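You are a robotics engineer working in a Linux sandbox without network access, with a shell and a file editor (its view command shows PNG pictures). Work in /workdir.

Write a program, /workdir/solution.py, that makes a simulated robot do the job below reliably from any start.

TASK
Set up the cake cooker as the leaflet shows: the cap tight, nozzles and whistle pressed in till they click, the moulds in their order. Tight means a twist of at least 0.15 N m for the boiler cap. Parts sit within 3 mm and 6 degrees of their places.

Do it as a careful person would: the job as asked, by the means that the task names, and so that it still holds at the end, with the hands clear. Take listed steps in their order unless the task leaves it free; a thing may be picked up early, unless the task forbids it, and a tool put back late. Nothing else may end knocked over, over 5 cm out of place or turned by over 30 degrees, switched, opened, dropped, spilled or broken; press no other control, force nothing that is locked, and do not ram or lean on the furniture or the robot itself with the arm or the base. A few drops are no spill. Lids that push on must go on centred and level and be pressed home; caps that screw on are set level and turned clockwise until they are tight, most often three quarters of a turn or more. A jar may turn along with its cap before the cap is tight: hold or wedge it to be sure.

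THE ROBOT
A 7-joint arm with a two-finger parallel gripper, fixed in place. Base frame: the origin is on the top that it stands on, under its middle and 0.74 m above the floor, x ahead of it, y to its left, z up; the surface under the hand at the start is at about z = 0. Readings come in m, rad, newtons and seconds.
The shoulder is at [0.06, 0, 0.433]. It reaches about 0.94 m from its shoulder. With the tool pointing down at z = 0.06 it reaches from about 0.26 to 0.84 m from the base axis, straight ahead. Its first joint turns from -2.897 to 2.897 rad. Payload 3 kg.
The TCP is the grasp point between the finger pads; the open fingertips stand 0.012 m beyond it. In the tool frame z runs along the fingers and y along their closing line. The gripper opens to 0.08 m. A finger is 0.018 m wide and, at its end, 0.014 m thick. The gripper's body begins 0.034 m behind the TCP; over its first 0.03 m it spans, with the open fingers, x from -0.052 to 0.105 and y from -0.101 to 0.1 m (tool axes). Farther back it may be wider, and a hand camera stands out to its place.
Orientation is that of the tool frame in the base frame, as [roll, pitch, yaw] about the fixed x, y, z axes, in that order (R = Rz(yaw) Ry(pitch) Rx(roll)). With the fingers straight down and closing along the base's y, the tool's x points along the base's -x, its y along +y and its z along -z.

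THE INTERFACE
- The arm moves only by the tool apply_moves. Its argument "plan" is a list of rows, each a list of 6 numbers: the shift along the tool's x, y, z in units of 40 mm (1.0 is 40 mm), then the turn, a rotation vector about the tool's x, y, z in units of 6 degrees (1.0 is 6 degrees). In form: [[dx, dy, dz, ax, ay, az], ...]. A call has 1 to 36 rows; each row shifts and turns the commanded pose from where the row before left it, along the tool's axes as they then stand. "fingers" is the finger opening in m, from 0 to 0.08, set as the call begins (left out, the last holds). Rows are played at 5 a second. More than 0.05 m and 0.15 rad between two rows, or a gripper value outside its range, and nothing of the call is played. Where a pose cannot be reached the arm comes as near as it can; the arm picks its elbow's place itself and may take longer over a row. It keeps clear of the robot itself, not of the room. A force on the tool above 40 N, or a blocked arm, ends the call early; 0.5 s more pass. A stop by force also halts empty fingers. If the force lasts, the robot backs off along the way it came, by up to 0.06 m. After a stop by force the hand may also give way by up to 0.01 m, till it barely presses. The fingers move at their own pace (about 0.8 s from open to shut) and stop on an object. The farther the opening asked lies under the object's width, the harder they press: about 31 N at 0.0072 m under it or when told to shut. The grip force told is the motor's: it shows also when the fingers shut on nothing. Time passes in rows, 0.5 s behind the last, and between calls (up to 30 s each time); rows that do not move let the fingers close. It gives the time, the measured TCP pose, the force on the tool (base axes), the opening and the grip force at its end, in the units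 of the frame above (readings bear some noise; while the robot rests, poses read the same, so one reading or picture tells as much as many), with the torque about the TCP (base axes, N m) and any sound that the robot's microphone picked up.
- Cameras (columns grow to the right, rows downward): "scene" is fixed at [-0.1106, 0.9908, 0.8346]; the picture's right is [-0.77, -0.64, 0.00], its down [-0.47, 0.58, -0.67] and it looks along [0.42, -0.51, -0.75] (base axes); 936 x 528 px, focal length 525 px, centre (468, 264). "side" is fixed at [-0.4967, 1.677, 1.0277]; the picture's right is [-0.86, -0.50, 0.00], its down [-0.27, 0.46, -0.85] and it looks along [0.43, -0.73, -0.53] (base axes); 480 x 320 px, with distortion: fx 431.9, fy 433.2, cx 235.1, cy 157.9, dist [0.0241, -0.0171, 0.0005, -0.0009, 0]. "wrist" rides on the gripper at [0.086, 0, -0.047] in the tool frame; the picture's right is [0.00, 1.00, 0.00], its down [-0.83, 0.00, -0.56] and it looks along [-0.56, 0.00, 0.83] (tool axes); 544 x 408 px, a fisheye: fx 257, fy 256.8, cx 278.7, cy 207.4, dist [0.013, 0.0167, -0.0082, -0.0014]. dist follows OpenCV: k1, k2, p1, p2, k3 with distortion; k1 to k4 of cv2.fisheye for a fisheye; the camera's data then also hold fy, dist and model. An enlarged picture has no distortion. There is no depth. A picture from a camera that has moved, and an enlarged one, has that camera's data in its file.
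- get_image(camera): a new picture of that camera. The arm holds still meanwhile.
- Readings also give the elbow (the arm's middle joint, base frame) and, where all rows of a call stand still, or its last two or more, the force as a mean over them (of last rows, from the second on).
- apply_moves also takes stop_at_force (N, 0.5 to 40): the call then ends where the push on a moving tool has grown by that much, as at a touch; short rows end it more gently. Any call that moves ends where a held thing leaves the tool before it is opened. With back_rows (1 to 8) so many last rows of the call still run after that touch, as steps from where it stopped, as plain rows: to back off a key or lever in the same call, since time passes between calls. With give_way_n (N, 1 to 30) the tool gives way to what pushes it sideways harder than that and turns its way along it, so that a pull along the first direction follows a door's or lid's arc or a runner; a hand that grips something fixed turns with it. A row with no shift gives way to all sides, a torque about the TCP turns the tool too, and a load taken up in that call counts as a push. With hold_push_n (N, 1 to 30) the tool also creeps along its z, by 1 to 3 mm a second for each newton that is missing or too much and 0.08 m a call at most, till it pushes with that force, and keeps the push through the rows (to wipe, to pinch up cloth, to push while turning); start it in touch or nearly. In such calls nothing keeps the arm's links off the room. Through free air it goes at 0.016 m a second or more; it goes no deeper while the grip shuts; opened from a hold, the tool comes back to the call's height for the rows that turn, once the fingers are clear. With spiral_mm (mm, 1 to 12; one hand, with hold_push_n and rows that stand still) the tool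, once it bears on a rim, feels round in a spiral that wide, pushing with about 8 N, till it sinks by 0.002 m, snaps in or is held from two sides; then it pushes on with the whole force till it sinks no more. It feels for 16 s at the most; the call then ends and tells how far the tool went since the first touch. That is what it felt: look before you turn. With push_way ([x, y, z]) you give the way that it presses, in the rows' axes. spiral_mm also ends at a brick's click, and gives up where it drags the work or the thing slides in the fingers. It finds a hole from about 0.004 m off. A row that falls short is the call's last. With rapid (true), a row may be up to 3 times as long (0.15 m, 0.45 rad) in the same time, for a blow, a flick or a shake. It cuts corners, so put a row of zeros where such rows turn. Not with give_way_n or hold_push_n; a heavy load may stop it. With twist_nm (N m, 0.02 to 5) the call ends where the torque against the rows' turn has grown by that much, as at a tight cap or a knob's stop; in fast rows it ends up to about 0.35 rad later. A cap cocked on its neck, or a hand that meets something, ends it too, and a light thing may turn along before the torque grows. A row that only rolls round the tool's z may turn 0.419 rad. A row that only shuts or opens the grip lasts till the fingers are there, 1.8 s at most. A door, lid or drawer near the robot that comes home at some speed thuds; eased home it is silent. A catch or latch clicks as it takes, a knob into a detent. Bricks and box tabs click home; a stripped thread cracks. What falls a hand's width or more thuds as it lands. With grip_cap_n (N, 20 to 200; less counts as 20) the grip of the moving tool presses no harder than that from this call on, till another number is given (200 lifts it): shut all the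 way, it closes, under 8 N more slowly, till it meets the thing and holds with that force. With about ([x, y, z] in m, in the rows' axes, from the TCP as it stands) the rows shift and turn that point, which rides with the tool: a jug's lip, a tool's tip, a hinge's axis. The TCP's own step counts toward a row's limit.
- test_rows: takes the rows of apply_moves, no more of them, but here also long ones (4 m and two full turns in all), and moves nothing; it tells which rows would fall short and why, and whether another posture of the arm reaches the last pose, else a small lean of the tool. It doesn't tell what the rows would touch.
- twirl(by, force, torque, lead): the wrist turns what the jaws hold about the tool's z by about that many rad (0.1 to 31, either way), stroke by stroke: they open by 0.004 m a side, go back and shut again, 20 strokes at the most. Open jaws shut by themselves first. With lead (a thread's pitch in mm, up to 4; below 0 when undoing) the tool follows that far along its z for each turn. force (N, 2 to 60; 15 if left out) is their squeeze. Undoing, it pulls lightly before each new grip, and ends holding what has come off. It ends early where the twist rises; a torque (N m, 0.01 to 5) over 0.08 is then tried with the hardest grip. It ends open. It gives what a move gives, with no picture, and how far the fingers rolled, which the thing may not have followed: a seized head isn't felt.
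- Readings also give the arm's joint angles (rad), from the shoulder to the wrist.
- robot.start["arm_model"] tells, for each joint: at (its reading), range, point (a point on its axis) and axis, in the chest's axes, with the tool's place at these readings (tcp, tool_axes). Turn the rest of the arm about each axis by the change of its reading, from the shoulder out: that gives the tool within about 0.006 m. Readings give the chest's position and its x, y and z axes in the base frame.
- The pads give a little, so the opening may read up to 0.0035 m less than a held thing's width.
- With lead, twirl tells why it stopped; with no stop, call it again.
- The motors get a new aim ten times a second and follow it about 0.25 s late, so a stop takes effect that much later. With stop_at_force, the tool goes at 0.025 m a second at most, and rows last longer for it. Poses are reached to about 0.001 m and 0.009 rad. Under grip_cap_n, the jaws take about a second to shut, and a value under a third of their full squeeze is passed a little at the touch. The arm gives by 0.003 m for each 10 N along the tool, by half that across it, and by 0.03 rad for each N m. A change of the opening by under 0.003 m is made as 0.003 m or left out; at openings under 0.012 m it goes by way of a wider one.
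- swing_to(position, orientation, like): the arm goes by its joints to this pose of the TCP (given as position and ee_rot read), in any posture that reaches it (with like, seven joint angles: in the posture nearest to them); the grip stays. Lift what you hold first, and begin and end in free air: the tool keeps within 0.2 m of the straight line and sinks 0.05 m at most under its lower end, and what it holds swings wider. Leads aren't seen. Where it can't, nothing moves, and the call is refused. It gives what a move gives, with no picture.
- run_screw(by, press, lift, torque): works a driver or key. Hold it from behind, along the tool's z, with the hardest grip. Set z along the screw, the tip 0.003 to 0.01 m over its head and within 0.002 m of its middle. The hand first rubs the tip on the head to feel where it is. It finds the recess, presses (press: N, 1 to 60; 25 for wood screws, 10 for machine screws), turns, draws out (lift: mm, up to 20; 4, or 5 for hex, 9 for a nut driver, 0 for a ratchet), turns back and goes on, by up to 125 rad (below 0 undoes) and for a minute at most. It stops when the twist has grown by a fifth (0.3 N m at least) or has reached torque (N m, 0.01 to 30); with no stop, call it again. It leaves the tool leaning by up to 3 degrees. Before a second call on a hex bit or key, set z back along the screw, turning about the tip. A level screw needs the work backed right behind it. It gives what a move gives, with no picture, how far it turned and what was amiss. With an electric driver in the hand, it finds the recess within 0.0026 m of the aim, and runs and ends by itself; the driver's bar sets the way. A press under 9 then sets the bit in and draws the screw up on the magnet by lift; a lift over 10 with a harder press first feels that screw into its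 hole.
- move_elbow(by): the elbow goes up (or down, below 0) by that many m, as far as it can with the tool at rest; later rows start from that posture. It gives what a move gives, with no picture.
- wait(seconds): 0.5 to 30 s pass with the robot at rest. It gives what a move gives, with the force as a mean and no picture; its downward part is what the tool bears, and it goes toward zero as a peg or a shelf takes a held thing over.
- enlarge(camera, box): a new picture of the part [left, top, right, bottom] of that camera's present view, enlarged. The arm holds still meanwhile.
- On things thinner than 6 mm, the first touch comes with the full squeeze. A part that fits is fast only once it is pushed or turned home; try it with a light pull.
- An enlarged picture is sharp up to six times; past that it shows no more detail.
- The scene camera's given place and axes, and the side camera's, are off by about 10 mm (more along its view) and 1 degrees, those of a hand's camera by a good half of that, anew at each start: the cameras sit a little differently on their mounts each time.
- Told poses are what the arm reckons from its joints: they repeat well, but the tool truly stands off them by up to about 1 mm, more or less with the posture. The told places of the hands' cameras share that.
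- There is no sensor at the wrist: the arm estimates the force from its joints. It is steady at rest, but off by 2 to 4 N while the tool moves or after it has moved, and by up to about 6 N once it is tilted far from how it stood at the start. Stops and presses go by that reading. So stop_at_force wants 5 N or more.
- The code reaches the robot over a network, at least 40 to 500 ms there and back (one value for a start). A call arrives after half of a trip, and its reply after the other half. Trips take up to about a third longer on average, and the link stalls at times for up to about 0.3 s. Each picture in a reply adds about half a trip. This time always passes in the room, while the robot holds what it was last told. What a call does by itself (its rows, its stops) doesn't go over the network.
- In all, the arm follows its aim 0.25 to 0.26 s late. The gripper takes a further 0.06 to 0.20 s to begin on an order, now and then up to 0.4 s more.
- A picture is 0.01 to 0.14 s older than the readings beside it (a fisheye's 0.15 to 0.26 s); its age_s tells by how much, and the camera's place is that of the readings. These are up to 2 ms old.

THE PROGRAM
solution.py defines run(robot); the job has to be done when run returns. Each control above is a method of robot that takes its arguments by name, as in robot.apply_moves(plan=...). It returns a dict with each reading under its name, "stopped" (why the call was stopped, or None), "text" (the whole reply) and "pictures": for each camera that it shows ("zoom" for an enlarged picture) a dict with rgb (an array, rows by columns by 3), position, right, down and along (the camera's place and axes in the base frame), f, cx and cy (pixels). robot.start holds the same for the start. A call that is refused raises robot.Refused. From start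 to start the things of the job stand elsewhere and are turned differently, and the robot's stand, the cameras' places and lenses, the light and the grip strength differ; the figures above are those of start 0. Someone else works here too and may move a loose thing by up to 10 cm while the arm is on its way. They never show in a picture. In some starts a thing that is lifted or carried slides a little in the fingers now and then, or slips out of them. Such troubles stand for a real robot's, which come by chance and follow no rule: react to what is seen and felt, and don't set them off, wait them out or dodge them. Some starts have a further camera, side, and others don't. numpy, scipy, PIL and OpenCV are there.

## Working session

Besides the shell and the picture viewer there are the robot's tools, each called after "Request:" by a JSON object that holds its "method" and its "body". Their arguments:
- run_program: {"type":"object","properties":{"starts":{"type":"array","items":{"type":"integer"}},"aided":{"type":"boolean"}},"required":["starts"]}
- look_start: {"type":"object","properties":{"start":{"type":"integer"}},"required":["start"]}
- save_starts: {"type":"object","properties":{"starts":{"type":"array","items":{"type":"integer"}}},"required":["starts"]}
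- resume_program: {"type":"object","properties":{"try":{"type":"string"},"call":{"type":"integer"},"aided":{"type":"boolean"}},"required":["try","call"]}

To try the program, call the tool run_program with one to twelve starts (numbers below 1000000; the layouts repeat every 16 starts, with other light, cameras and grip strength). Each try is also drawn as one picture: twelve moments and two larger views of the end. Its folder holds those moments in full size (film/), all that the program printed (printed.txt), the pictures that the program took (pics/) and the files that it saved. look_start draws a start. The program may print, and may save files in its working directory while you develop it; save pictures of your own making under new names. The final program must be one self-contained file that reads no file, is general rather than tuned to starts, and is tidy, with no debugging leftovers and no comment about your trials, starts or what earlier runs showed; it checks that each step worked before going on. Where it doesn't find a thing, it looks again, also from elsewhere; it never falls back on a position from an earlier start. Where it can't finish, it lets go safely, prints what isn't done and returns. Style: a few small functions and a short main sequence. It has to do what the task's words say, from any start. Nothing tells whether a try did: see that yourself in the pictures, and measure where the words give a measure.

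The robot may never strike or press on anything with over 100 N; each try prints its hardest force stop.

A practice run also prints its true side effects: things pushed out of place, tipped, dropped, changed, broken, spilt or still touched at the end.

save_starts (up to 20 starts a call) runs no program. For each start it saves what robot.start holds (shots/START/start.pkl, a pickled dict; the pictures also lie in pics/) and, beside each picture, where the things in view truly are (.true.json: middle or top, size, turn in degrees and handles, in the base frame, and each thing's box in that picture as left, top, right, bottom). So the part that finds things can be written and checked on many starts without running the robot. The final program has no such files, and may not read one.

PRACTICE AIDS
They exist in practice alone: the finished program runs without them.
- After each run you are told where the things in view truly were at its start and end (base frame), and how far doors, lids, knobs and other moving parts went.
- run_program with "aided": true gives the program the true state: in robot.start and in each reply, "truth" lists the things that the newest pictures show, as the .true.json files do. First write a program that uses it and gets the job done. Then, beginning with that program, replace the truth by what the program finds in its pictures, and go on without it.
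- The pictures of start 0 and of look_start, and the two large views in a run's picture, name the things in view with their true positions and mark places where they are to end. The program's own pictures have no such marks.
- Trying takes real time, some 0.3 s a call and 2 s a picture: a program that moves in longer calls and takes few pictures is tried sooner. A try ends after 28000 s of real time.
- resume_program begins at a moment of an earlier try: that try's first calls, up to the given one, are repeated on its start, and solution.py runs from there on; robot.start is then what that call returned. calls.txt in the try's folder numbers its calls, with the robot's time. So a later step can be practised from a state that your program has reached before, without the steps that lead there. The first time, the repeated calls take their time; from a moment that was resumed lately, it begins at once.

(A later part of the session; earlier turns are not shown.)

```bash
cd /workdir && ls && wc -l src/*.py dev/*.py && cat dev/build.sh
```

```text
dev
pics
probes
runs
shots
solution.py
src
start0
   251 src/a_geometry.py
   142 src/b_shapes.py
   262 src/c_vision.py
   142 src/d_search.py
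   295 src/e_arm.py
   208 src/f_table.py
   242 src/g_task.py
    52 dev/base.py
    56 dev/bundle.py
    13 dev/cal.py
    11 dev/data.py
    23 dev/handpic.py
    57 dev/lib.py
    42 dev/log.py
    35 dev/meas.py
    12 dev/mont.py
   269 dev/old_f_task.py
    25 dev/prof.py
    33 dev/prof2.py
    71 dev/survey_probe.py
    22 dev/t1.py
     6 dev/t2.py
    17 dev/t3.py
    13 dev/t4.py
    19 dev/t5.py
    17 dev/t6.py
    13 dev/t7.py
    10 dev/t8.py
    10 dev/v1.py
     9 dev/v2.py
    14 dev/v3.py
     9 dev/v4.py
     9 dev/v5.py
     7 dev/v6.py
    15 dev/v7.py
    14 dev/v8.py
     9 dev/v9.py
    34 dev/warp.py
  2488 total
cd /workdir; cat src/*.py dev/log.py $1 > solution.py; python3 -m pyflakes solution.py 2>/dev/null; python3 -c "import solution"
```

```bash
cd /workdir && cat src/a_geometry.py src/b_shapes.py
```

```text
"""Sets up the cake cooker as its leaflet shows.

Every part is a solid of revolution. The hand camera finds the parts by fitting their outlines
to its pictures; a small model of hand, arm and table picks grips that touch nothing else.
Lengths are in metres, but the tables of sizes are in millimetres.
"""
import collections
import contextlib
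import functools
import itertools

import cv2
import numpy as np
from scipy.spatial.transform import Rotation

MM = 0.001
UP = np.array([0.0, 0.0, 1.0])


class Trouble(Exception):
    """A step did not work out; place is where to look for the reason, if that is not under the hand."""

    def __init__(self, message, place=None):
        super().__init__(message)
        self.place = place


class Lost(Trouble):
    """A part is nowhere to be seen."""


# ---------------------------------------------------------------- geometry

def unit(v):
    return v / np.maximum(np.linalg.norm(v, axis=-1, keepdims=True), 1e-12)


def turn(vector):
    return Rotation.from_rotvec(vector).as_matrix()


def heading(yaw):
    return np.stack([np.cos(yaw), np.sin(yaw), np.zeros_like(yaw)], -1)


def angle_between(a, b):
    return np.degrees(np.arccos(np.clip(np.sum(a * b, -1), -1, 1)))


def frame_about(axis, toward):
    """Axes (as columns) with z along axis and x as near to toward as can be."""
    y = unit(np.cross(axis, toward + np.array([1e-7, 2e-7, 3e-7])))
    return np.stack([np.cross(y, axis), y, axis + 0 * y], -1)


class Pose:
    """A place and a set of axes (the columns of R)."""

    def __init__(self, p, R):
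        self.p, self.R = np.array(p, float), np.array(R, float)

    def __matmul__(self, other):
        return Pose(self.out(other.p), self.R @ other.R)

    def inverse(self):
        return Pose(-self.p @ self.R, self.R.T)

    def out(self, points):
        return points @ self.R.T + self.p

    def into(self, points):
        return (points - self.p) @ self.R

    def shifted(self, by):
        return Pose(self.p + by, self.R)

    @property
    def axis(self):
        return self.R[:, 2]


class Box:
    """A block between two corners (mm)."""

    def __init__(self, low, high):
        self.low, self.high = np.minimum(low, high) * MM, np.maximum(low, high) * MM
        self.middle = (self.low + self.high) / 2
        self.reach = np.linalg.norm(self.high - self.middle)

    def distance(self, points):
        d = np.abs(points - self.middle) - (self.high - self.middle)
        return np.linalg.norm(np.maximum(d, 0), axis=-1) + np.minimum(d.max(-1), 0)

    def hides(self, points, eye):
        ray = eye - points + 1e-9
        a, b = (self.low - points) / ray, (self.high - points) / ray
        enter, leave = np.minimum(a, b).max(-1), np.maximum(a, b).min(-1)
        return (leave > np.maximum(enter, MM / np.linalg.norm(ray, axis=-1))) & (enter < 1)

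    def skin(self, step):
        """Points spread over the faces."""
        ticks = [np.linspace(a, b, int((b - a) / step) + 2) for a, b in zip(self.low, self.high)]
        faces = [[t[[0, -1]] if i == across else t for i, t in enumerate(ticks)] for across in range(3)]
        return np.vstack([np.stack(np.meshgrid(*face), -1).reshape(-1, 3) for face in faces])

    def outline(self, eye):
        """Points on the rim of the top face, and the rim's direction there."""
        (x0, y0, _), (x1, y1, z) = self.low, self.high
        corners = np.array([[x0, y0, z], [x1, y0, z], [x1, y1, z], [x0, y1, z]])
        sides = np.roll(corners, -1, 0) - corners
        share = np.linspace(0.06, 0.94, 20)[:, None, None]
        return (corners + share * sides).reshape(-1, 3), np.tile(unit(sides), (20, 1))


class Lathe:
    """A solid of revolution about z, from its (radius, height) profile in mm.

    rings are the circles that show as edges; paint tells the colour of some circles on its skin.
    """
    CELL = 0.25 * MM
    BORDER = 0.06

    def __init__(self, profile, rings, paint=()):
        self.profile, self.rings = np.array(profile) * MM, np.array(rings) * MM
        self.paint = [(r * MM, h * MM, colour) for r, h, colour in paint]
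        self.radius, self.height = self.profile.max(0)
        self.middle = UP * self.height / 2
        self.reach = np.hypot(self.radius, self.height / 2)
        size = (np.array([self.height + 2 * self.BORDER, self.radius + self.BORDER]) / self.CELL)
        solid = np.zeros(size.astype(int), np.uint8)
        corners = np.round((self.profile + [0, self.BORDER]) / self.CELL).astype(np.int32)
        cv2.fillPoly(solid, [corners], 1)
        outside, inside = (cv2.distanceTransform(m, cv2.DIST_L2, 0) for m in (1 - solid, solid))
        self.field = (outside - np.maximum(inside - 1, 0)) * self.CELL

    def distance(self, points):
        row = ((points[..., 2] + self.BORDER) / self.CELL + 0.5).astype(int)
        column = (np.hypot(points[..., 0], points[..., 1]) / self.CELL + 0.5).astype(int)
        return self.field[row.clip(0, self.field.shape[0] - 1), column.clip(0, self.field.shape[1] - 1)]

    def hides(self, points, eye):
        ray = unit(eye - points)
        nearest = np.sum((self.middle - points) * ray, -1, keepdims=True)
        steps = np.maximum(nearest + np.arange(-self.reach, self.reach, MM), 0)
        return (self.distance(points[:, None] + ray[:, None] * steps[..., None]) < -0.2 * MM).any(1)

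    def skin(self, step):
        stretches = [np.linspace(a, b, int(np.linalg.norm(b - a) / step) + 2)
                     for a, b in zip(self.profile, self.profile[1:])]
        return np.vstack([circle(r, h, step)[0] for r, h in np.vstack(stretches)])

    def outline(self, eye):
        """The points on edges and flanks that show from eye, and the edges' directions there."""
        lines = [circle(r, h, 3 * MM) for r, h in self.rings]
        lines += [line for a, b in zip(self.profile, self.profile[1:]) for line in flanks(a, b, eye)]
        points, ways = (np.vstack(column) for column in zip(*lines))
        shown = ~self.hides(points, eye)
        return points[shown], ways[shown]

    def patches(self, eye):
        """The painted points that show from eye, and their colours."""
        circles = [circle(r, h, 8 * MM)[0] for r, h, _ in self.paint]
        colours = np.repeat([colour for _, _, colour in self.paint], [len(c) for c in circles])
        points = np.vstack(circles)
        facing = self.distance(points + 2 * MM * unit(eye - points)) - self.distance(points) > 0.7 * MM
        shown = facing & ~self.hides(points, eye)
        return points[shown], colours[shown]


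def circle(radius, height, step):
    around = np.linspace(0, 2 * np.pi, max(8, int(2 * np.pi * radius / step)), endpoint=False)
    return radius * heading(around) + height * UP, heading(around + np.pi / 2)


def flanks(start, end, eye):
    """The two lines along which a rising stretch of a profile turns away from eye."""
    (r0, h0), (dr, dh) = start, end - start
    if dh < 4 * MM:
        return []
    cosine = (r0 + dr / dh * (eye[2] - h0)) / max(np.hypot(eye[0], eye[1]), 1e-6)
    if abs(cosine) > 0.95:
        return []
    share = np.linspace(0.1, 0.9, max(2, int(dh * np.sqrt(1 - eye[2] ** 2 / (eye @ eye)) / (3 * MM))))[:, None]
    lines = []
    for side in (-1, 1):
        out = heading(np.arctan2(eye[1], eye[0]) + side * np.arccos(cosine))
        way = dr * out + dh * UP
        lines.append((r0 * out + h0 * UP + share * way, np.tile(unit(way), (len(share), 1))))
    return lines


class Thing:
    """A shape at a pose."""

    def __init__(self, kind, shape, pose):
        self.kind, self.shape, self.pose = kind, shape, pose

    def at(self, pose):
        return Thing(self.kind, self.shape, pose)

    @property
    def middle(self):
        return self.pose.out(self.shape.middle)

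    @property
    def tilt(self):
        return angle_between(self.pose.axis, UP)

    def distance(self, points):
        return self.shape.distance(self.pose.into(points))

    def skin(self, step):
        return self.pose.out(self.shape.skin(step))

    def hides(self, points, eye):
        ray = unit(eye - points)
        near = np.linalg.norm(np.cross(self.middle - points, ray), axis=-1) < self.shape.reach
        if near.any():
            near[near] = self.shape.hides(self.pose.into(points[near]), self.pose.into(eye))
        return near

    def outline(self, eye):
        points, ways = self.shape.outline(self.pose.into(eye))
        return self.pose.out(points), ways @ self.pose.R.T


class Group:
    """Things that make one rigid shape; paint is a list of (points in mm, colour)."""

    def __init__(self, members, paint=()):
        self.members, self.paint = list(members), paint
        self.middle = self.members[0].middle
        self.reach = max(np.linalg.norm(m.middle - self.middle) + m.shape.reach for m in self.members)

    def distance(self, points):
        return np.min([m.distance(points) for m in self.members], 0)

    def skin(self, step):
        return np.vstack([m.skin(step) for m in self.members])

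    def hides(self, points, eye):
        return np.any([m.hides(points, eye) for m in self.members], 0)

    def outline(self, eye):
        points, ways = (np.vstack(column) for column in zip(*(m.outline(eye) for m in self.members)))
        shown = ~self.hides(points + MM * unit(eye - points), eye)
        return points[shown], ways[shown]

    def patches(self, eye):
        return (np.vstack([points for points, _ in self.paint]) * MM,
                np.repeat([colour for _, colour in self.paint], [len(points) for points, _ in self.paint]))


# ---------------------------------------------------------------- what the things look like

RED, GREEN, PINK, YELLOW, BRASS, GLARE, WOOD, BROWN, DARK, GREY, ORANGE, PINE = (1 << bit for bit in range(12))
TINTED = RED | GREEN | PINK | YELLOW | BRASS | WOOD | BROWN | ORANGE | PINE


def mould(colour, band):
    return Lathe([(0, 18), (15, 18), (15, 0), (20, 0), (20, 68), (15, 68), (15, 66), (0, 66)],
                 [(19.9, 0), (20.2, 16), (20.2, 42), (19.9, 68), (15, 68)],
                 [(4, 66, colour), (10, 66, colour), (20.3, 22, band), (20.3, 36, band), (20, 55, WOOD)])


def socket(outer, inner, chamfer, height, floor):
    mouth = [(inner + chamfer, height), (inner, height - chamfer)][:2 if chamfer else 1]
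    return Lathe([(0, 0), (outer, 0), (outer, height), *mouth, (inner, floor), (0, floor)],
                 [(outer, 0), (outer, height), *mouth])


SHAPES = {
    "cap": Lathe([(0, 15), (15.5, 15), (15.5, 0), (18.8, 0), (18.8, 17), (17.6, 18), (0, 18)],
                 [(15.5, 0), (18.8, 0), (18.8, 17), (17.6, 18)],
                 [(6, 18, RED), (13, 18, RED), (18.8, 9, RED | BROWN), (8, 15, RED | BROWN)]),
    "pusher": Lathe([(0, 0), (4.5, 0), (5.5, 1), (5.5, 70), (11, 70), (13, 72), (13, 82), (11, 84), (0, 84)],
                    [(5.5, 0.5), (12.9, 72), (12.9, 82), (11, 84)],
                    [(5.5, h, BROWN) for h in (10, 25, 40, 55)] + [(13, 77, BROWN), (6, 84, BROWN)]),
    "whistle": Lathe([(0, 0), (5, 0), (6, 1), (6, 18), (9, 18), (9, 100), (0, 100)],
                     [(9, 18), (9.3, 70), (9.3, 88), (9, 100), (5.5, 100.3)],
                     [(9.3, 76, RED), (9.3, 79, RED), (9.3, 82, RED), (9, 45, WOOD), (2, 100.3, DARK | GREY)]),
    "nozzle": Lathe([(0, 0), (5, 0), (6, 1), (6, 12), (21.7, 12), (21.7, 15), (14.1, 15), (14.1, 28),
                     (12.1, 30), (0, 30)],
                    [(6, 1), (21.7, 12), (21.7, 15), (14.1, 15), (14.1, 28), (12.1, 30), (3, 30.3)],
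                    [(r, h, BRASS | GLARE) for r, h in ((18, 15), (14.1, 22), (8, 30), (14, 12))]),
    "lid": Lathe([(0, 13), (22, 13), (22, 0), (23.8, 0), (23.8, 14), (7.5, 24), (7.5, 35.5), (6, 37), (0, 37)],
                 [(23.8, 0), (23.8, 14), (7.5, 24), (7.5, 35.5)],
                 [(19, 17, GREY), (12, 21.3, GREY), (7.5, 30, DARK), (3, 37, DARK | GREY), (10, 13, GREY | DARK)]),
    "green mould": mould(GREEN, GREEN),
    "pink mould": mould(PINK, PINK),
    "yellow mould": mould(YELLOW, YELLOW | BRASS),
}

# For each part: its telling colours, where on its axis they show (standing, toppled),
# and the tilts (degrees) at which the part can come to rest, the likelier ones first.
MARKS = {
    "cap": ([RED], 16, 9, [(0,), (180, 90)]),
    "whistle": ([RED], 79, 79, [(0,), (90,)]),
    "pusher": ([BROWN], 80, 77, [(0,), (84, 180)]),
    "nozzle": ([BRASS, BRASS | GLARE], 20, 16, [(0, 35), (20, 50, 120, 180)]),
    "green mould": ([GREEN], 66, 29, [(0,), (90, 180)]),
    "pink mould": ([PINK], 66, 29, [(0,), (90, 180)]),
    "yellow mould": ([YELLOW], 66, 29, [(0,), (90, 180)]),
    "lid": ([GREY | DARK], 20, 16, [(0,), (90, 128)]),
}

MOULDS = ["green mould", "pink mould", "yellow mould"]

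# For each part: its width between the fingers, and how far down its axis the fingertips may go.
HOLDS = {"cap": (36.8, 3), "whistle": (18, 72), "pusher": (26, 66), "nozzle": (28.2, 16.5), "lid": (15, 25.5),
         **dict.fromkeys(MOULDS, (40, 44))}

# For turning a part over: its width, the height at which it has that, and the tilts to set it down at, best first.
WAISTS = {"cap": (36.8, 9, (0, 25, 90, 100)), "whistle": (18, 55, (90,)), "pusher": (11, 30, (84,)),
          "nozzle": (43.4, 13.5, (35, 55, 120)), "lid": (47.6, 7, (0, 20, 40, 128)),
          **dict.fromkeys(MOULDS, (40, 34, (0, 90)))}


def member(shape, x=0, y=0, z=0, R=np.eye(3)):
    return Thing("member", shape, Pose(np.array([x, y, z]) * MM, R))


def spread(xs, ys, z):
    return np.array([(x, y, z) for x in xs for y in ys], float)


def around(x, y, z):
    """Points just outside a rectangle."""
    return np.vstack([spread([-x, x], [-0.6 * y, 0, 0.6 * y], z), spread([-0.6 * x, 0, 0.6 * x], [-y, y], z)])


# The boiler's x runs from left to right as the leaflet shows it, its y to the back.
BOILER_TOP, SOCKET_TOP = 85, 99
NECK, PUSHER_SOCKET, WHISTLE_SOCKET = (80, 44), (-5, 46), (-85, 46)
NOZZLE_SOCKETS = [(-75, -32), (0, -32), (75, -32)]
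BOILER = Group([member(Box((-116.7, -71.6, 0), (116.7, 71.6, BOILER_TOP - 1.3))),
                member(socket(13.9, 10.6, 0, 14, 1), *NECK, BOILER_TOP)]
               + [member(socket(11, 6.4, 1.5, 14, 1), *at, BOILER_TOP)
                  for at in [PUSHER_SOCKET, WHISTLE_SOCKET, *NOZZLE_SOCKETS]],
               [(spread([-105, -40, 40, 105], [-60, 5, 62], BOILER_TOP), GREY),
                (around(140, 95, BOILER_TOP), TINTED)])

BOARD = Group([member(Box((-140, -150, 0), (140, 150, 9)))]
              + [member(socket(9.7, 6.5, 1, 16, 0), *at, 9)
                 for at in [(-80, -85), (0, -85), (80, -85), (0, 85), (-80, 85)]],
              [(spread([-120, -40, 40, 120], [-130, 0, 130], 9), PINE), (around(160, 170, 9), ~PINE)])

TRAY = Group([member(Box((-139, -149, 0), (139, 149, 4)))],
             [(spread([-120, -40, 40, 120], [-130, 0, 130], 4), ORANGE), (around(160, 170, 4), ~ORANGE)])

# The leaflet's face leans back from its foot; on the face, x runs to the right and y upwards.
FACE = Pose([0, 0, 0.0055], turn([np.radians(60), 0, 0]))


def printed(*places):
    return FACE.out(np.array([(x, y, 0) for x, y in places]) * MM) / MM


LEAFLET = Group([Thing("member", Box((-210, 0, -3), (210, 300, 0)), FACE),
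                 member(Box((-210, 30, 0), (210, 193, 3))), member(Box((-100, 110, 0), (100, 150, 200)))],
                [(printed(*itertools.product((-190, -100, 0, 100, 190), (12, 120))), GREY),
                 (printed((22, 51), (58, 41), (-178, 187), (-142, 177)), GREEN), (printed((-53, 207), (-21, 258)), RED),
                 (spread([-190, -95, 0, 95, 190], [-20], 0), TINTED), (spread([-235, 235], [10], 0), TINTED)])

FURNISHINGS = {"boiler": BOILER, "leaflet": LEAFLET, "board": BOARD, "tray": TRAY}

ROBOT_STAND = member(Box((-195, -150, 0), (160, 222, 100)))

# The leaflet's steps. Each part has its place on the boiler, the height to which its foot is lowered (mm),
# how far it slides down to there, and how it is fastened.
Step = collections.namedtuple("Step", "kind place height depth fastening")
CAP = Step("cap", NECK, 93, 6, "thread")
STEPS = [CAP,
         Step("whistle", WHISTLE_SOCKET, 85, 14, "click"),
         Step("pusher", PUSHER_SOCKET, 85, 14, None),
         *(Step("nozzle", place, 87, 12, "click") for place in NOZZLE_SOCKETS),
         *(Step(kind, place, 102, 15, None) for kind, place in zip(MOULDS, NOZZLE_SOCKETS)),
         *(Step("lid", place, 157, 13, None) for place in NOZZLE_SOCKETS)]
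THREAD_PITCH, THREAD_LENGTH, TIGHT_TWIST = 3 * MM, 6 * MM, 0.25

# The hand and the wrist, in the tool's frame.
HAND_BODY = Box((-21, -103, -34), (21, 103, -70))
HAND = [HAND_BODY, Box((-30, -103, -70), (30, 103, -125)), Box((-53, -18, -44), (-26, 18, -83)),
        member(Box((-14, -17, -14), (14, 17, 14)), 96, 0, -71, turn([0, -0.6, 0])),
        member(Box((-32, -8, -6), (32, 8, 6)), 58, 0, -86, turn([0, -0.42, 0])),
        Box((-46, -90, -108), (46, 90, -160)), Box((-48, -48, -160), (48, 48, -280))]


@functools.cache
def finger_boxes(opening_mm):
    half, steps = opening_mm / 2, [(12, -8, 9, 14), (-8, -20, 10, 21), (-20, -34, 10.5, 26)]
    return [Box((-wide, side * half, z0), (wide, side * (half + thick), z1))
            for side in (-1, 1) for z0, z1, wide, thick in steps]
```

```bash
cd /workdir && cat src/e_arm.py
```

```text
# ---------------------------------------------------------------- the arm

SHOULDER = np.array([0.06, 0, 0.433])
DOWN = np.diag([-1.0, 1.0, -1.0])
MID_SPIN = -0.785
STILL = [0.0] * 6


def polar(pose, spin_near=MID_SPIN):
    """A tool pose as the arm has it: bearing, radius, height, lean (two values) and the last joint's spin."""
    x, y, _ = pose.p - SHOULDER
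    bearing = np.arctan2(y, x)
    axes = turn(-bearing * UP) @ pose.R
    lean = unit(np.cross(-UP, axes[:, 2])) * np.radians(angle_between(-UP, axes[:, 2]))
    level = turn(-lean) @ axes @ DOWN
    spin = spin_near + (np.pi - np.arctan2(level[1, 0], level[0, 0]) - spin_near) % (2 * np.pi) - np.pi
    return np.array([bearing, np.hypot(x, y), pose.p[2], lean[0], lean[1], spin])


def from_polar(bearing, radius, height, lean_x, lean_y, spin):
    place = SHOULDER * [1, 1, 0] + radius * heading(bearing) + height * UP
    return Pose(place, turn(bearing * UP) @ turn([lean_x, lean_y, 0]) @ turn(-spin * UP) @ DOWN)


def rows_along(poses, step=0.045, sweep=0.14):
    """The rows that lead through the poses in straight lines."""
    rows = []
    for start, end in zip(poses, poses[1:]):
        change = start.inverse() @ end
        spin = Rotation.from_matrix(change.R).as_rotvec()
        count = int(max(np.linalg.norm(change.p) / step, np.linalg.norm(spin) / sweep)) + 1
        rows += [[*map(float, change.p @ turn(spin * i / count) / count / 0.04), *map(float, np.degrees(spin) / count / 6)]
                 for i in range(count)]
    return rows


def strain(pose):
    """How awkward a tool pose is for the arm: 0 when easy, infinite when out of the question."""
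    lean_x, lean_y, spin = polar(pose)[3:]
    wrist = pose.p - 0.21 * pose.axis - SHOULDER
    shares = np.array([(0.34 - np.hypot(*wrist[:2])) / 0.085, (np.linalg.norm(wrist) - 0.73) / 0.068,
                       (abs(spin - MID_SPIN) - 2.2) / 0.85, np.hypot(lean_x, lean_y) / 1.15])
    return np.inf if shares.max() > 1 else 3 * np.sum(np.maximum(shares, 0) ** 3)


def viewpoint(target, distance, spin):
    """A tool pose from which the hand camera sees target, well above the fingers."""
    bearing, sight = polar(Pose(target, DOWN))[0], np.array([-0.33, 0, 0.944])
    axes = from_polar(bearing, 0, 0, 0, 0, np.radians(spin)).R
    place = polar(Pose(target - axes @ (distance * sight + CAMERA.p), axes))
    place[1] = np.clip(place[1], 0.36, 0.7)
    pose = from_polar(*place)
    for _ in range(3):
        pose = Pose(pose.p, turn(np.cross(pose.R @ sight, unit(target - pose.out(CAMERA.p)))) @ pose.R)
    return pose


class Arm:
    """The robot's controls, with its latest readings."""

    def __init__(self, robot):
        self.robot, self.sounds = robot, ""
        self.note(robot.start)

    def note(self, reply):
        self.pose = Pose(reply["position"], Rotation.from_euler("xyz", reply["ee_rot"]).as_matrix())
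        self.opening, self.spin = reply["gripper_width"], reply["joint angles"][6]
        self.sounds += str(reply.get("heard", ""))
        self.reply = reply

    def play(self, rows, **options):
        """Plays rows; tells whether a stop that was asked for has ended them."""
        for first in range(0, len(rows), 36):
            self.note(self.robot.apply_moves(plan=rows[first:first + 36], **options))
            log('play', len(rows), options, self.reply)
            stop = self.reply["stopped"] or next((key for key in self.reply if "out of reach" in key), None)
            if stop and "asked" not in stop:
                raise Trouble(stop)
            if stop:
                return True
        return False

    def move(self, *poses, **options):
        self.play(rows_along([self.pose, *poses]) + [STILL], **options)

    def settle(self, pose):
        """Goes to a pose nearby, and makes up for what the arm falls short."""
        for _ in range(3):
            self.play(rows_along([self.pose, pose], 0.015, 0.05) + [STILL] * 2)
            if np.linalg.norm(self.pose.p - pose.p) < 0.5 * MM:
                return

    def feel(self, *poses, force, step=5 * MM):
        """Goes slowly through the poses; tells whether a touch has stopped it."""
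        return self.play(rows_along([self.pose, *poses], step), stop_at_force=force)

    def fingers(self, opening):
        self.play([STILL] * 3, fingers=float(np.clip(opening, 0, 0.08)))

    def reaches(self, poses):
        try:
            return "would fall short" not in self.robot.test_rows(plan=rows_along([self.pose, *poses], 9, 9))
        except self.robot.Refused:
            return False

    def swing(self, pose):
        """Goes to a pose in free air by the joints, into the plainest posture."""
        bearing, *_, spin = polar(pose)
        try:
            self.note(self.robot.swing_to(position=pose.p.tolist(), like=[bearing, 0, 0, 2.2, 0, 0.8, spin],
                                          orientation=Rotation.from_matrix(pose.R).as_euler("xyz").tolist()))
        except self.robot.Refused as refusal:
            raise Trouble(str(refusal)) from refusal

    def picture(self, point, radius):
        """An enlarged picture of the ball with that radius about point."""
        fisheye, spot = self.robot.start["pictures"]["wrist"], (self.pose @ CAMERA).into(point)
        size = np.array(fisheye["rgb"].shape[1::-1])
        half = fisheye["f"] * np.clip(radius / np.linalg.norm(spot), 0.18, 0.62)
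        middle = [fisheye["cx"], fisheye["cy"]] + fisheye["f"] * np.arccos(unit(spot)[2]) * unit(spot[:2])
        middle = np.clip(middle, half, size - half)
        box = np.r_[middle - half, middle + half].astype(int).tolist()
        return self.robot.enlarge(camera="wrist", box=box)["pictures"]["zoom"]


# ---------------------------------------------------------------- keeping clear of things

FINGERTIP, HALF_FINGER, PLAY = 12 * MM, 9 * MM, 10 * MM
STROKE_STEP = 10
AROUND = turn(np.radians(np.arange(0, 360, STROKE_STEP))[:, None] * UP)


@functools.cache
def hand_points(opening_mm):
    return np.vstack([box.skin(7 * MM) for box in HAND + finger_boxes(opening_mm)])


class Terrain:
    """How high things stand at each place. What clears it also clears it when lifted straight up."""
    CELL = 2 * MM

    def __init__(self, things, spare=None):
        points = np.vstack([thing.skin(3 * MM) for thing in [ROBOT_STAND, *things]])
        if spare is not None:
            points = points[np.linalg.norm((points - spare)[:, :2], axis=1) > 15 * MM]
        size = (MAP_SIZE / self.CELL).astype(int)
        columns, rows = np.clip(np.round((points[:, :2] - MAP_CORNER) / self.CELL).astype(int), 0, size - 1).T
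        self.top = np.zeros(size[::-1], np.float32)
        np.maximum.at(self.top, (rows, columns), points[:, 2])
        self.widened = {}

    def headroom(self, points, margin):
        """How high each point is over all that stands within margin (mm) of its place."""
        if margin not in self.widened:
            disc = cv2.getStructuringElement(cv2.MORPH_ELLIPSE, (margin + 1, margin + 1))
            self.widened[margin] = cv2.dilate(self.top, disc)
        return points[:, 2] - sample(self.widened[margin], (points[:, :2] - MAP_CORNER) / self.CELL, cv2.INTER_NEAREST)

    def crowding(self, pose, opening):
        """How tight a squeeze it is for the hand: 0 with room to spare, infinite if it doesn't fit."""
        hand = hand_points(round(opening / MM))
        points, tips = pose.out(hand), hand[:, 2] > -10 * MM
        cost = np.inf
        for margin, next_cost in ((2, 5), (4, 2), (6, 0.8), (10, 0.3), (14, 0)):
            if (self.headroom(points, margin) < np.where(tips, 1.5, margin) * MM).any():
                break
            cost = next_cost
        return cost

    def route(self, start, end, load, spin=MID_SPIN):
        """Poses that lead up from start, across at a height where load (tool frame) clears all, and down to end."""
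        a, b = polar(start, spin), polar(end)
        way = np.linspace(a, b, int(np.abs((b - a) / [0.25, 0.1, 1, 0.3, 0.3, 0.5]).max()) + 2)
        cruise = 0
        for values in np.linspace(a, b, 4 * len(way)):
            points = from_polar(*values).out(load)
            cruise = max(cruise, values[2] + 0.02 - min(self.headroom(points, 24).min(), points[:, 2].min() - 0.1))
        way[:, 2] = np.maximum(way[:, 2], cruise)
        return [from_polar(*values) for values in way] + [end]


# ---------------------------------------------------------------- choosing a grip

# The tool poses for taking a part and giving it up, its width between the fingers, and whether it is only set aside.
Plan = collections.namedtuple("Plan", "take give width aside")


def grips(kind):
    """The ways to hold a part by its top, leaning about the closing line: (cost, tool pose in the part's frame)."""
    lowest = HOLDS[kind][1] * MM
    for degrees, shallow in itertools.product((0, 10, 20, 30, 40, 50, 60, 75, 90), (0, 4 * MM)):
        for lean in {np.radians(degrees), -np.radians(degrees)}:
            axes = turn([0, lean, 0]) @ DOWN
            height = lowest + (FINGERTIP - shallow) * np.cos(lean) + HALF_FINGER * abs(np.sin(lean))
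            yield lean ** 2 + shallow / (4 * MM), Pose(height * UP - shallow * axes[:, 2], axes)


def waist_grips(kind):
    """The ways to hold a part by its waist, from any side."""
    width, height, _ = WAISTS[kind]
    for shallow, lean in itertools.product((0, 4 * MM, 7 * MM), np.radians(np.arange(-180, 180, 7.5))):
        axes = turn([0, lean, 0]) @ DOWN
        grip = Pose(height * MM * UP - shallow * axes[:, 2], axes)
        if SHAPES[kind].distance(grip.out(hand_points(round(width + 3)))).min() > 0:
            yield shallow / (4 * MM), grip


def backed_off(pose):
    """The pose from which the fingers slide over a part: as nearly above as their closing line allows."""
    return pose.shifted(0.025 * unit(UP - pose.R[2, 1] * pose.R[:, 1]))


def hand_poses(poses, grip, terrain, opening):
    """The best tool poses, with their costs, that have this grip on a part at one of the poses."""
    options = []
    for pose, around in itertools.product(poses, AROUND):
        tool = Pose(pose.p, frame_about(pose.axis, UP) @ around) @ grip
        askew = abs(tool.R[2, 1])
        cost = strain(tool) + 3 * askew ** 2 if askew < 0.8 and tool.axis[2] < -0.4 else np.inf
        if cost < np.inf:
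            cost += terrain.crowding(tool, opening)
        if cost < np.inf and askew > 0.05:
            cost += terrain.crowding(backed_off(tool), opening)
        if cost < np.inf:
            options.append((cost, tool))
    return sorted(options, key=lambda option: option[0])[:4]


def plan_transfer(arm, part, goals, others, aside=False):
    """The easiest way to bring part to one of the goals with one and the same grip; None if there is none."""
    width = (WAISTS if aside else HOLDS)[part.kind][0] * MM
    terrain, plans = Terrain(others, None if aside else goals[0].p), []
    for cost, grip in (waist_grips if aside else grips)(part.kind):
        if len(plans) > 30 and cost > sorted(plan[0] for plan in plans)[30]:
            continue
        takes = hand_poses([part.pose], grip, terrain, width + PLAY)
        gives = hand_poses(goals, grip, terrain, width + PLAY) if takes else []
        plans += [(cost + a + b + 0.05 * abs(polar(take)[5] - polar(give)[5]), take, give)
                  for (a, take), (b, give) in itertools.product(takes, gives)]
    hand = hand_points(round((width + PLAY) / MM))

    @functools.cache
    def way_to(take):
        way = terrain.route(arm.pose, take, hand, arm.spin)
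        return way if arm.reaches(way) else None

    for cost, take, give in sorted(plans, key=lambda plan: plan[0])[:80]:
        load = np.vstack([hand, take.into(part.skin(7 * MM))])
        if way_to(take) and arm.reaches(way_to(take) + terrain.route(take, give.shifted(0.03 * UP), load) + [give]):
            log('plan', part.kind, aside, round(cost, 2), polar(take).round(2), polar(give).round(2), 'best', round(min(p[0] for p in plans), 2))
            return Plan(take, give, width, aside)
    return None


def roomy_places(things):
    """The two places on the tray and the board that are farthest from everything and handy for the arm."""
    grid = np.pad(square_grid(0.08, 0.02), ((0, 0), (0, 1)))
    places = np.vstack([thing.pose.out(grid + thing.shape.members[0].shape.high * UP)
                        for thing in things if thing.kind in ("board", "tray")])
    skins = np.vstack([thing.skin(0.01) for thing in things])
    raised = skins[skins[:, 2] > 12 * MM]
    room = np.linalg.norm(places[:, None, :2] - raised[:, :2], axis=-1).min(1).clip(0, 0.1)
    merit = room - 0.2 * np.abs(np.linalg.norm((places - SHOULDER)[:, :2], axis=1) - 0.5)
    best = places[np.argmax(merit)]
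    return best, places[np.argmax(merit - (np.linalg.norm(places - best, axis=1) < 0.1))]


def plan_aside(arm, part, others):
    """A way to set part down where there is room, and as nearly upright as can be; None if there is none."""
    places = roomy_places(others)
    for tilt in [tilt for tilt in WAISTS[part.kind][2] if tilt < part.tilt + 36]:
        rests = [resting(part.kind, place, tilt, yaw) for place in places for yaw in np.arange(8 if tilt else 1) * np.pi / 4]
        plan = plan_transfer(arm, part, [rest.pose.shifted(3 * MM * UP) for rest in rests], others, aside=True)
        if plan:
            return plan
    return None


def plan_stroke(arm, cap, others):
    """The tool poses of the easiest clockwise quarter turn of the cap."""
    terrain, opening = Terrain(others, cap.p), HOLDS["cap"][0] * MM + PLAY
    strokes, count = [], 90 // STROKE_STEP + 1
    for cost, grip in grips("cap"):
        ring = [Pose(cap.p - THREAD_LENGTH * UP, around) @ grip for around in AROUND[::-1]]
        costs = [strain(tool) + terrain.crowding(tool, opening) for tool in ring]
        strokes += [(cost + max((costs * 2)[first:first + count]), (ring * 2)[first:first + count])
                    for first in range(len(ring))]
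    for cost, stroke in sorted(strokes, key=lambda option: option[0])[:90]:
        way = terrain.route(arm.pose, stroke[0], hand_points(round(opening / MM)), arm.spin)
        if cost < np.inf and arm.reaches(way + stroke):
            log('stroke', round(cost, 2), polar(stroke[0]).round(2), polar(stroke[-1]).round(2))
            return [pose.shifted(THREAD_LENGTH * UP) for pose in stroke]
    raise Trouble("there is no room for turning the cap")
```

```bash
cd /workdir && cat src/g_task.py
```

```text
# ---------------------------------------------------------------- handling the parts

def carried(tool, start, end):
    """The tool pose that goes with a part from one pose to another, without turning about the part's axis."""
    spin = Rotation.align_vectors(end.axis, start.axis)[0].as_matrix()
    return Pose(end.p + spin @ (tool.p - start.p), spin @ tool.R)


def choose(table, step):
    """A part to take, and the plan for it: into its place if that can be, else aside, else another out of its way."""
    arm, goals = table.arm, [table.goal(step)]
    parts = sorted((part for part in table.loose if part.kind == step.kind),
                   key=lambda part: np.linalg.norm(part.middle - goals[0].p))
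    for part in parts:
        if plan := plan_transfer(arm, part, goals, table.things(part)):
            return part, plan
    for part in parts:
        if plan := plan_aside(arm, part, table.things(part)):
            return part, plan
    for other in sorted(table.loose, key=lambda other: np.linalg.norm(other.middle - parts[0].middle))[1:3]:
        if plan := plan_aside(arm, other, table.things(other)):
            return other, plan
    table.loose.remove(parts[0])
    raise Trouble(f"no grip on the {step.kind} fits", parts[0].middle)


def approach(table, step):
    """Brings the open hand over a part and looks at it closely; gives the part and the plan for it."""
    for _ in range(3):
        part, plan = choose(table, step)
        table.arm.fingers(plan.width + PLAY)
        table.travel(backed_off(plan.take).shifted(0.04 * UP))
        seen = table.examine(part, table.screens(part), RESTING if 5 < part.tilt < 175 else LEVEL)
        table.loose.remove(part)
        if seen is None:
            break
        table.loose.append(seen)
        if np.linalg.norm(seen.middle - part.middle) < 4 * MM and angle_between(seen.pose.axis, part.pose.axis) < 6:
            return seen, plan._replace(take=carried(plan.take, part.pose, seen.pose))
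    raise Trouble(f"the {part.kind} isn't where it was", part.middle)


def check_grip(arm, width):
    if not -4 * MM < arm.opening - width < 2.5 * MM:
        raise Trouble("the part isn't in the fingers as it should be")


def reach_down(arm, pose):
    """Slides the open fingers over a part, ready to stop at a touch."""
    arm.move(backed_off(pose))
    arm.settle(backed_off(pose))
    if arm.feel(pose, force=8) and np.linalg.norm(arm.pose.p - pose.p) > 3 * MM:
        raise Trouble("the hand meets something")
    arm.settle(pose)


def pick_up(table, part, plan):
    arm = table.arm
    reach_down(arm, plan.take)
    arm.fingers(0)
    table.loose.remove(part)
    check_grip(arm, plan.width)
    table.held, table.taken_from, table.plan = part.at(arm.pose.inverse() @ part.pose), part.pose, plan
    arm.play(rows_along([arm.pose, arm.pose.shifted(0.03 * UP)], 0.01))
    check_grip(arm, plan.width)


def let_go(table):
    arm = table.arm
    arm.fingers(arm.opening + PLAY)
    table.held = None
    arm.move(backed_off(arm.pose), backed_off(arm.pose).shifted(0.035 * UP))


def put_down(table, pose):
    """Lowers the held part till it bears, about at that tool pose, and lets go of it."""
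    table.travel(pose.shifted(0.035 * UP))
    table.arm.feel(pose.shifted(-6 * MM * UP), force=6, step=3 * MM)
    let_go(table)


def line_up(table, step):
    """Looks at the held part and the boiler; gives the tool pose that has the part in its place."""
    arm, give = table.arm, table.plan.give
    check_grip(arm, table.plan.width)
    seen = table.examine(table.held.at(arm.pose @ table.held.pose), [], HELD)
    if seen is None:
        raise Trouble(f"can't see how the {step.kind} sits in the fingers")
    table.held = seen.at(arm.pose.inverse() @ seen.pose)
    view = table.look(table.furnishings["boiler"].pose.out(np.r_[step.place, SOCKET_TOP] * MM), 0.1)
    save('boiler', table, [view], table.boiler, table.boiler, [seen])
    if not table.track_boiler([view], (6, 3, 2, 1.5, 1, 1), [seen]):
        raise Trouble("the boiler isn't where it was", table.boiler.middle)
    goal = table.goal(step)
    home = carried(arm.pose, seen.pose, goal)
    if np.linalg.norm(home.p - give.p) > 5 * MM or angle_between(home.axis, give.axis) > 5:
        if Terrain(table.things(), goal.p).crowding(home, arm.opening) == np.inf:
            raise Trouble(f"the {step.kind} has slid too far in the fingers")
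    return home


def lower_into_place(arm, step, home):
    """Lowers the held part till it bears, and presses it in if it is to click; tells whether it is home."""
    depth = step.depth * MM
    arm.settle(home.shifted((depth + 4 * MM) * UP))
    arm.sounds = ""
    bears = arm.feel(home.shifted(-6 * MM * UP), force=7, step=2 * MM)
    log('lowered', bears, ((arm.pose.p - home.p) / MM).round(1))
    if step.fastening != "click":
        return bears and arm.pose.p[2] - home.p[2] < 3.5 * MM
    for force in (25, 33):
        if not arm.sounds and arm.pose.p[2] - home.p[2] < depth + 2 * MM:
            arm.feel(Pose(np.r_[arm.pose.p[:2], home.p[2] - 0.012], home.R), force=force, step=1.5 * MM)
            log('pressed', ((arm.pose.p - home.p) / MM).round(1), arm.sounds)
    return bool(arm.sounds) and arm.pose.p[2] - home.p[2] < 3.5 * MM


def put_in_place(table, step):
    """Sets the held part into its place, lets go, and looks whether it sits well."""
    arm, hover, part = table.arm, (step.depth + 16) * MM * UP, table.held
    table.travel(table.plan.give.shifted(hover + 0.025 * UP))
    for _ in range(7):
        home = line_up(table, step)
        if np.linalg.norm(home.p + hover - arm.pose.p) < 5 * MM and lower_into_place(arm, step, home):
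            break
        arm.move(home.shifted(hover))
    else:
        raise Trouble(f"the {step.kind} doesn't go into its place")
    let_go(table)
    seen = table.examine(part.at(table.goal(step)), table.screens(), HELD)
    table.mount(step, table.goal(step))
    if step.fastening == "click":
        table.fastened.add(step)
    if seen is None or not in_place(seen, table.goal(step)):
        raise Trouble(f"the {step.kind} doesn't seem to sit well")


def turn_cap(table, stroke, gently):
    """Grips the cap, turns it through the poses and lets it go again.

    Gives the twist that fell away as the fingers opened, and whether a rising twist has cut the turn short.
    """
    arm, width = table.arm, HOLDS["cap"][0] * MM
    arm.fingers(0)
    check_grip(arm, width)
    start = arm.pose
    if gently:
        stopped = arm.play(rows_along([start, *stroke], sweep=0.03) + [STILL] * 4)
    else:
        stopped = arm.play(rows_along([start, *stroke], sweep=0.1), twist_nm=TIGHT_TWIST)
    twist = arm.reply["torque"][2]
    table.cap_turns += Rotation.from_matrix(start.R.T @ arm.pose.R).magnitude() / (2 * np.pi)
    arm.fingers(width + PLAY)
    log('stroke', gently, stopped, round(table.cap_turns, 2), round(twist - arm.reply["torque"][2], 2), arm.reply['grip_force'], arm.sounds)
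    return twist - arm.reply["torque"][2], stopped


def tighten(table):
    """Turns the cap down by quarter turns; where it resists, goes on by a few degrees and measures the twist."""
    arm, ring = table.arm, plan_stroke(table.arm, table.goal(CAP), table.things())

    def sunk(pose, further=0.0):
        return pose.shifted(-min((table.cap_turns + further) * THREAD_PITCH, THREAD_LENGTH) * UP)

    arm.fingers(HOLDS["cap"][0] * MM + PLAY)
    table.travel(backed_off(ring[0]))
    reach_down(arm, sunk(ring[0]))
    resists = False
    for _ in range(20):
        if resists:
            twists = (turn_cap(table, [sunk(pose)], gently=True)[0] for pose in ring[1:5])
            if any(twist > TIGHT_TWIST for twist in twists):
                table.mount(CAP, sunk(table.goal(CAP)))
                table.fastened.add(CAP)
                return let_go(table)
        stroke = [sunk(pose, i * STROKE_STEP / 360) for i, pose in enumerate(ring[1:], 1)]
        resists = not resists and (turn_cap(table, stroke, gently=False)[1] or table.cap_turns > 2.2)
        reached = np.argmin([angle_between(pose.R[:, 1], arm.pose.R[:, 1]) for pose in ring])
        arm.move(*[sunk(pose) for pose in ring[reached::-1]])
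        arm.settle(sunk(ring[0]))
    raise Trouble("the cap doesn't get tight")


def carry_out(table, step):
    if step is CAP and step in table.mounted:
        return tighten(table)
    if step.kind in table.missing() and not any(part.kind == step.kind for part in table.loose):
        raise Lost(f"can't find a {step.kind}")
    part, plan = approach(table, step)
    pick_up(table, part, plan)
    if plan.aside:
        put_down(table, plan.give)
        raise Trouble(f"the {part.kind} had to be set aside first")
    put_in_place(table, step)


def free_hand(table):
    """Puts back what is still in the fingers, and lifts the hand clear."""
    arm = table.arm
    arm.play([STILL] * 2)
    if table.held and arm.opening > 5 * MM:
        put_down(table, carried(table.plan.take, table.plan.take @ table.held.pose, table.taken_from))
    elif table.held or arm.pose.p[2] < 0.25:
        let_go(table)


def assemble(table):
    """Works through the steps, and looks again after every setback and at the end."""
    doubt, setbacks = None, 0
    table.search()
    while doubt is not None or table.undone():
        try:
            if doubt is not None:
                free_hand(table)
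                table.look_about(doubt)
                table.search()
                doubt = None
            else:
                log('STEP', table.undone()[0].kind, 't', table.arm.reply['t'], 'cpu', round(time.process_time()))
                carry_out(table, table.undone()[0])
                doubt = None if table.undone() else table.boiler.middle
        except Trouble as trouble:
            log('TROUBLE', trouble, table.arm.pose.p.round(3), 't', table.arm.reply['t'])
            setbacks += 1
            if setbacks > 25 or isinstance(trouble, Lost):
                raise
            doubt = table.arm.pose.p if trouble.place is None else trouble.place


def run(robot):
    table = Table(Arm(robot))
    try:
        table.first_look()
        assemble(table)
    except Trouble as trouble:
        print(f"Gave up: {trouble}. Not done:", ", ".join(step.kind for step in table.undone()))
        with contextlib.suppress(Trouble):
            free_hand(table)
    else:
        print("The cake cooker is set up.")
```

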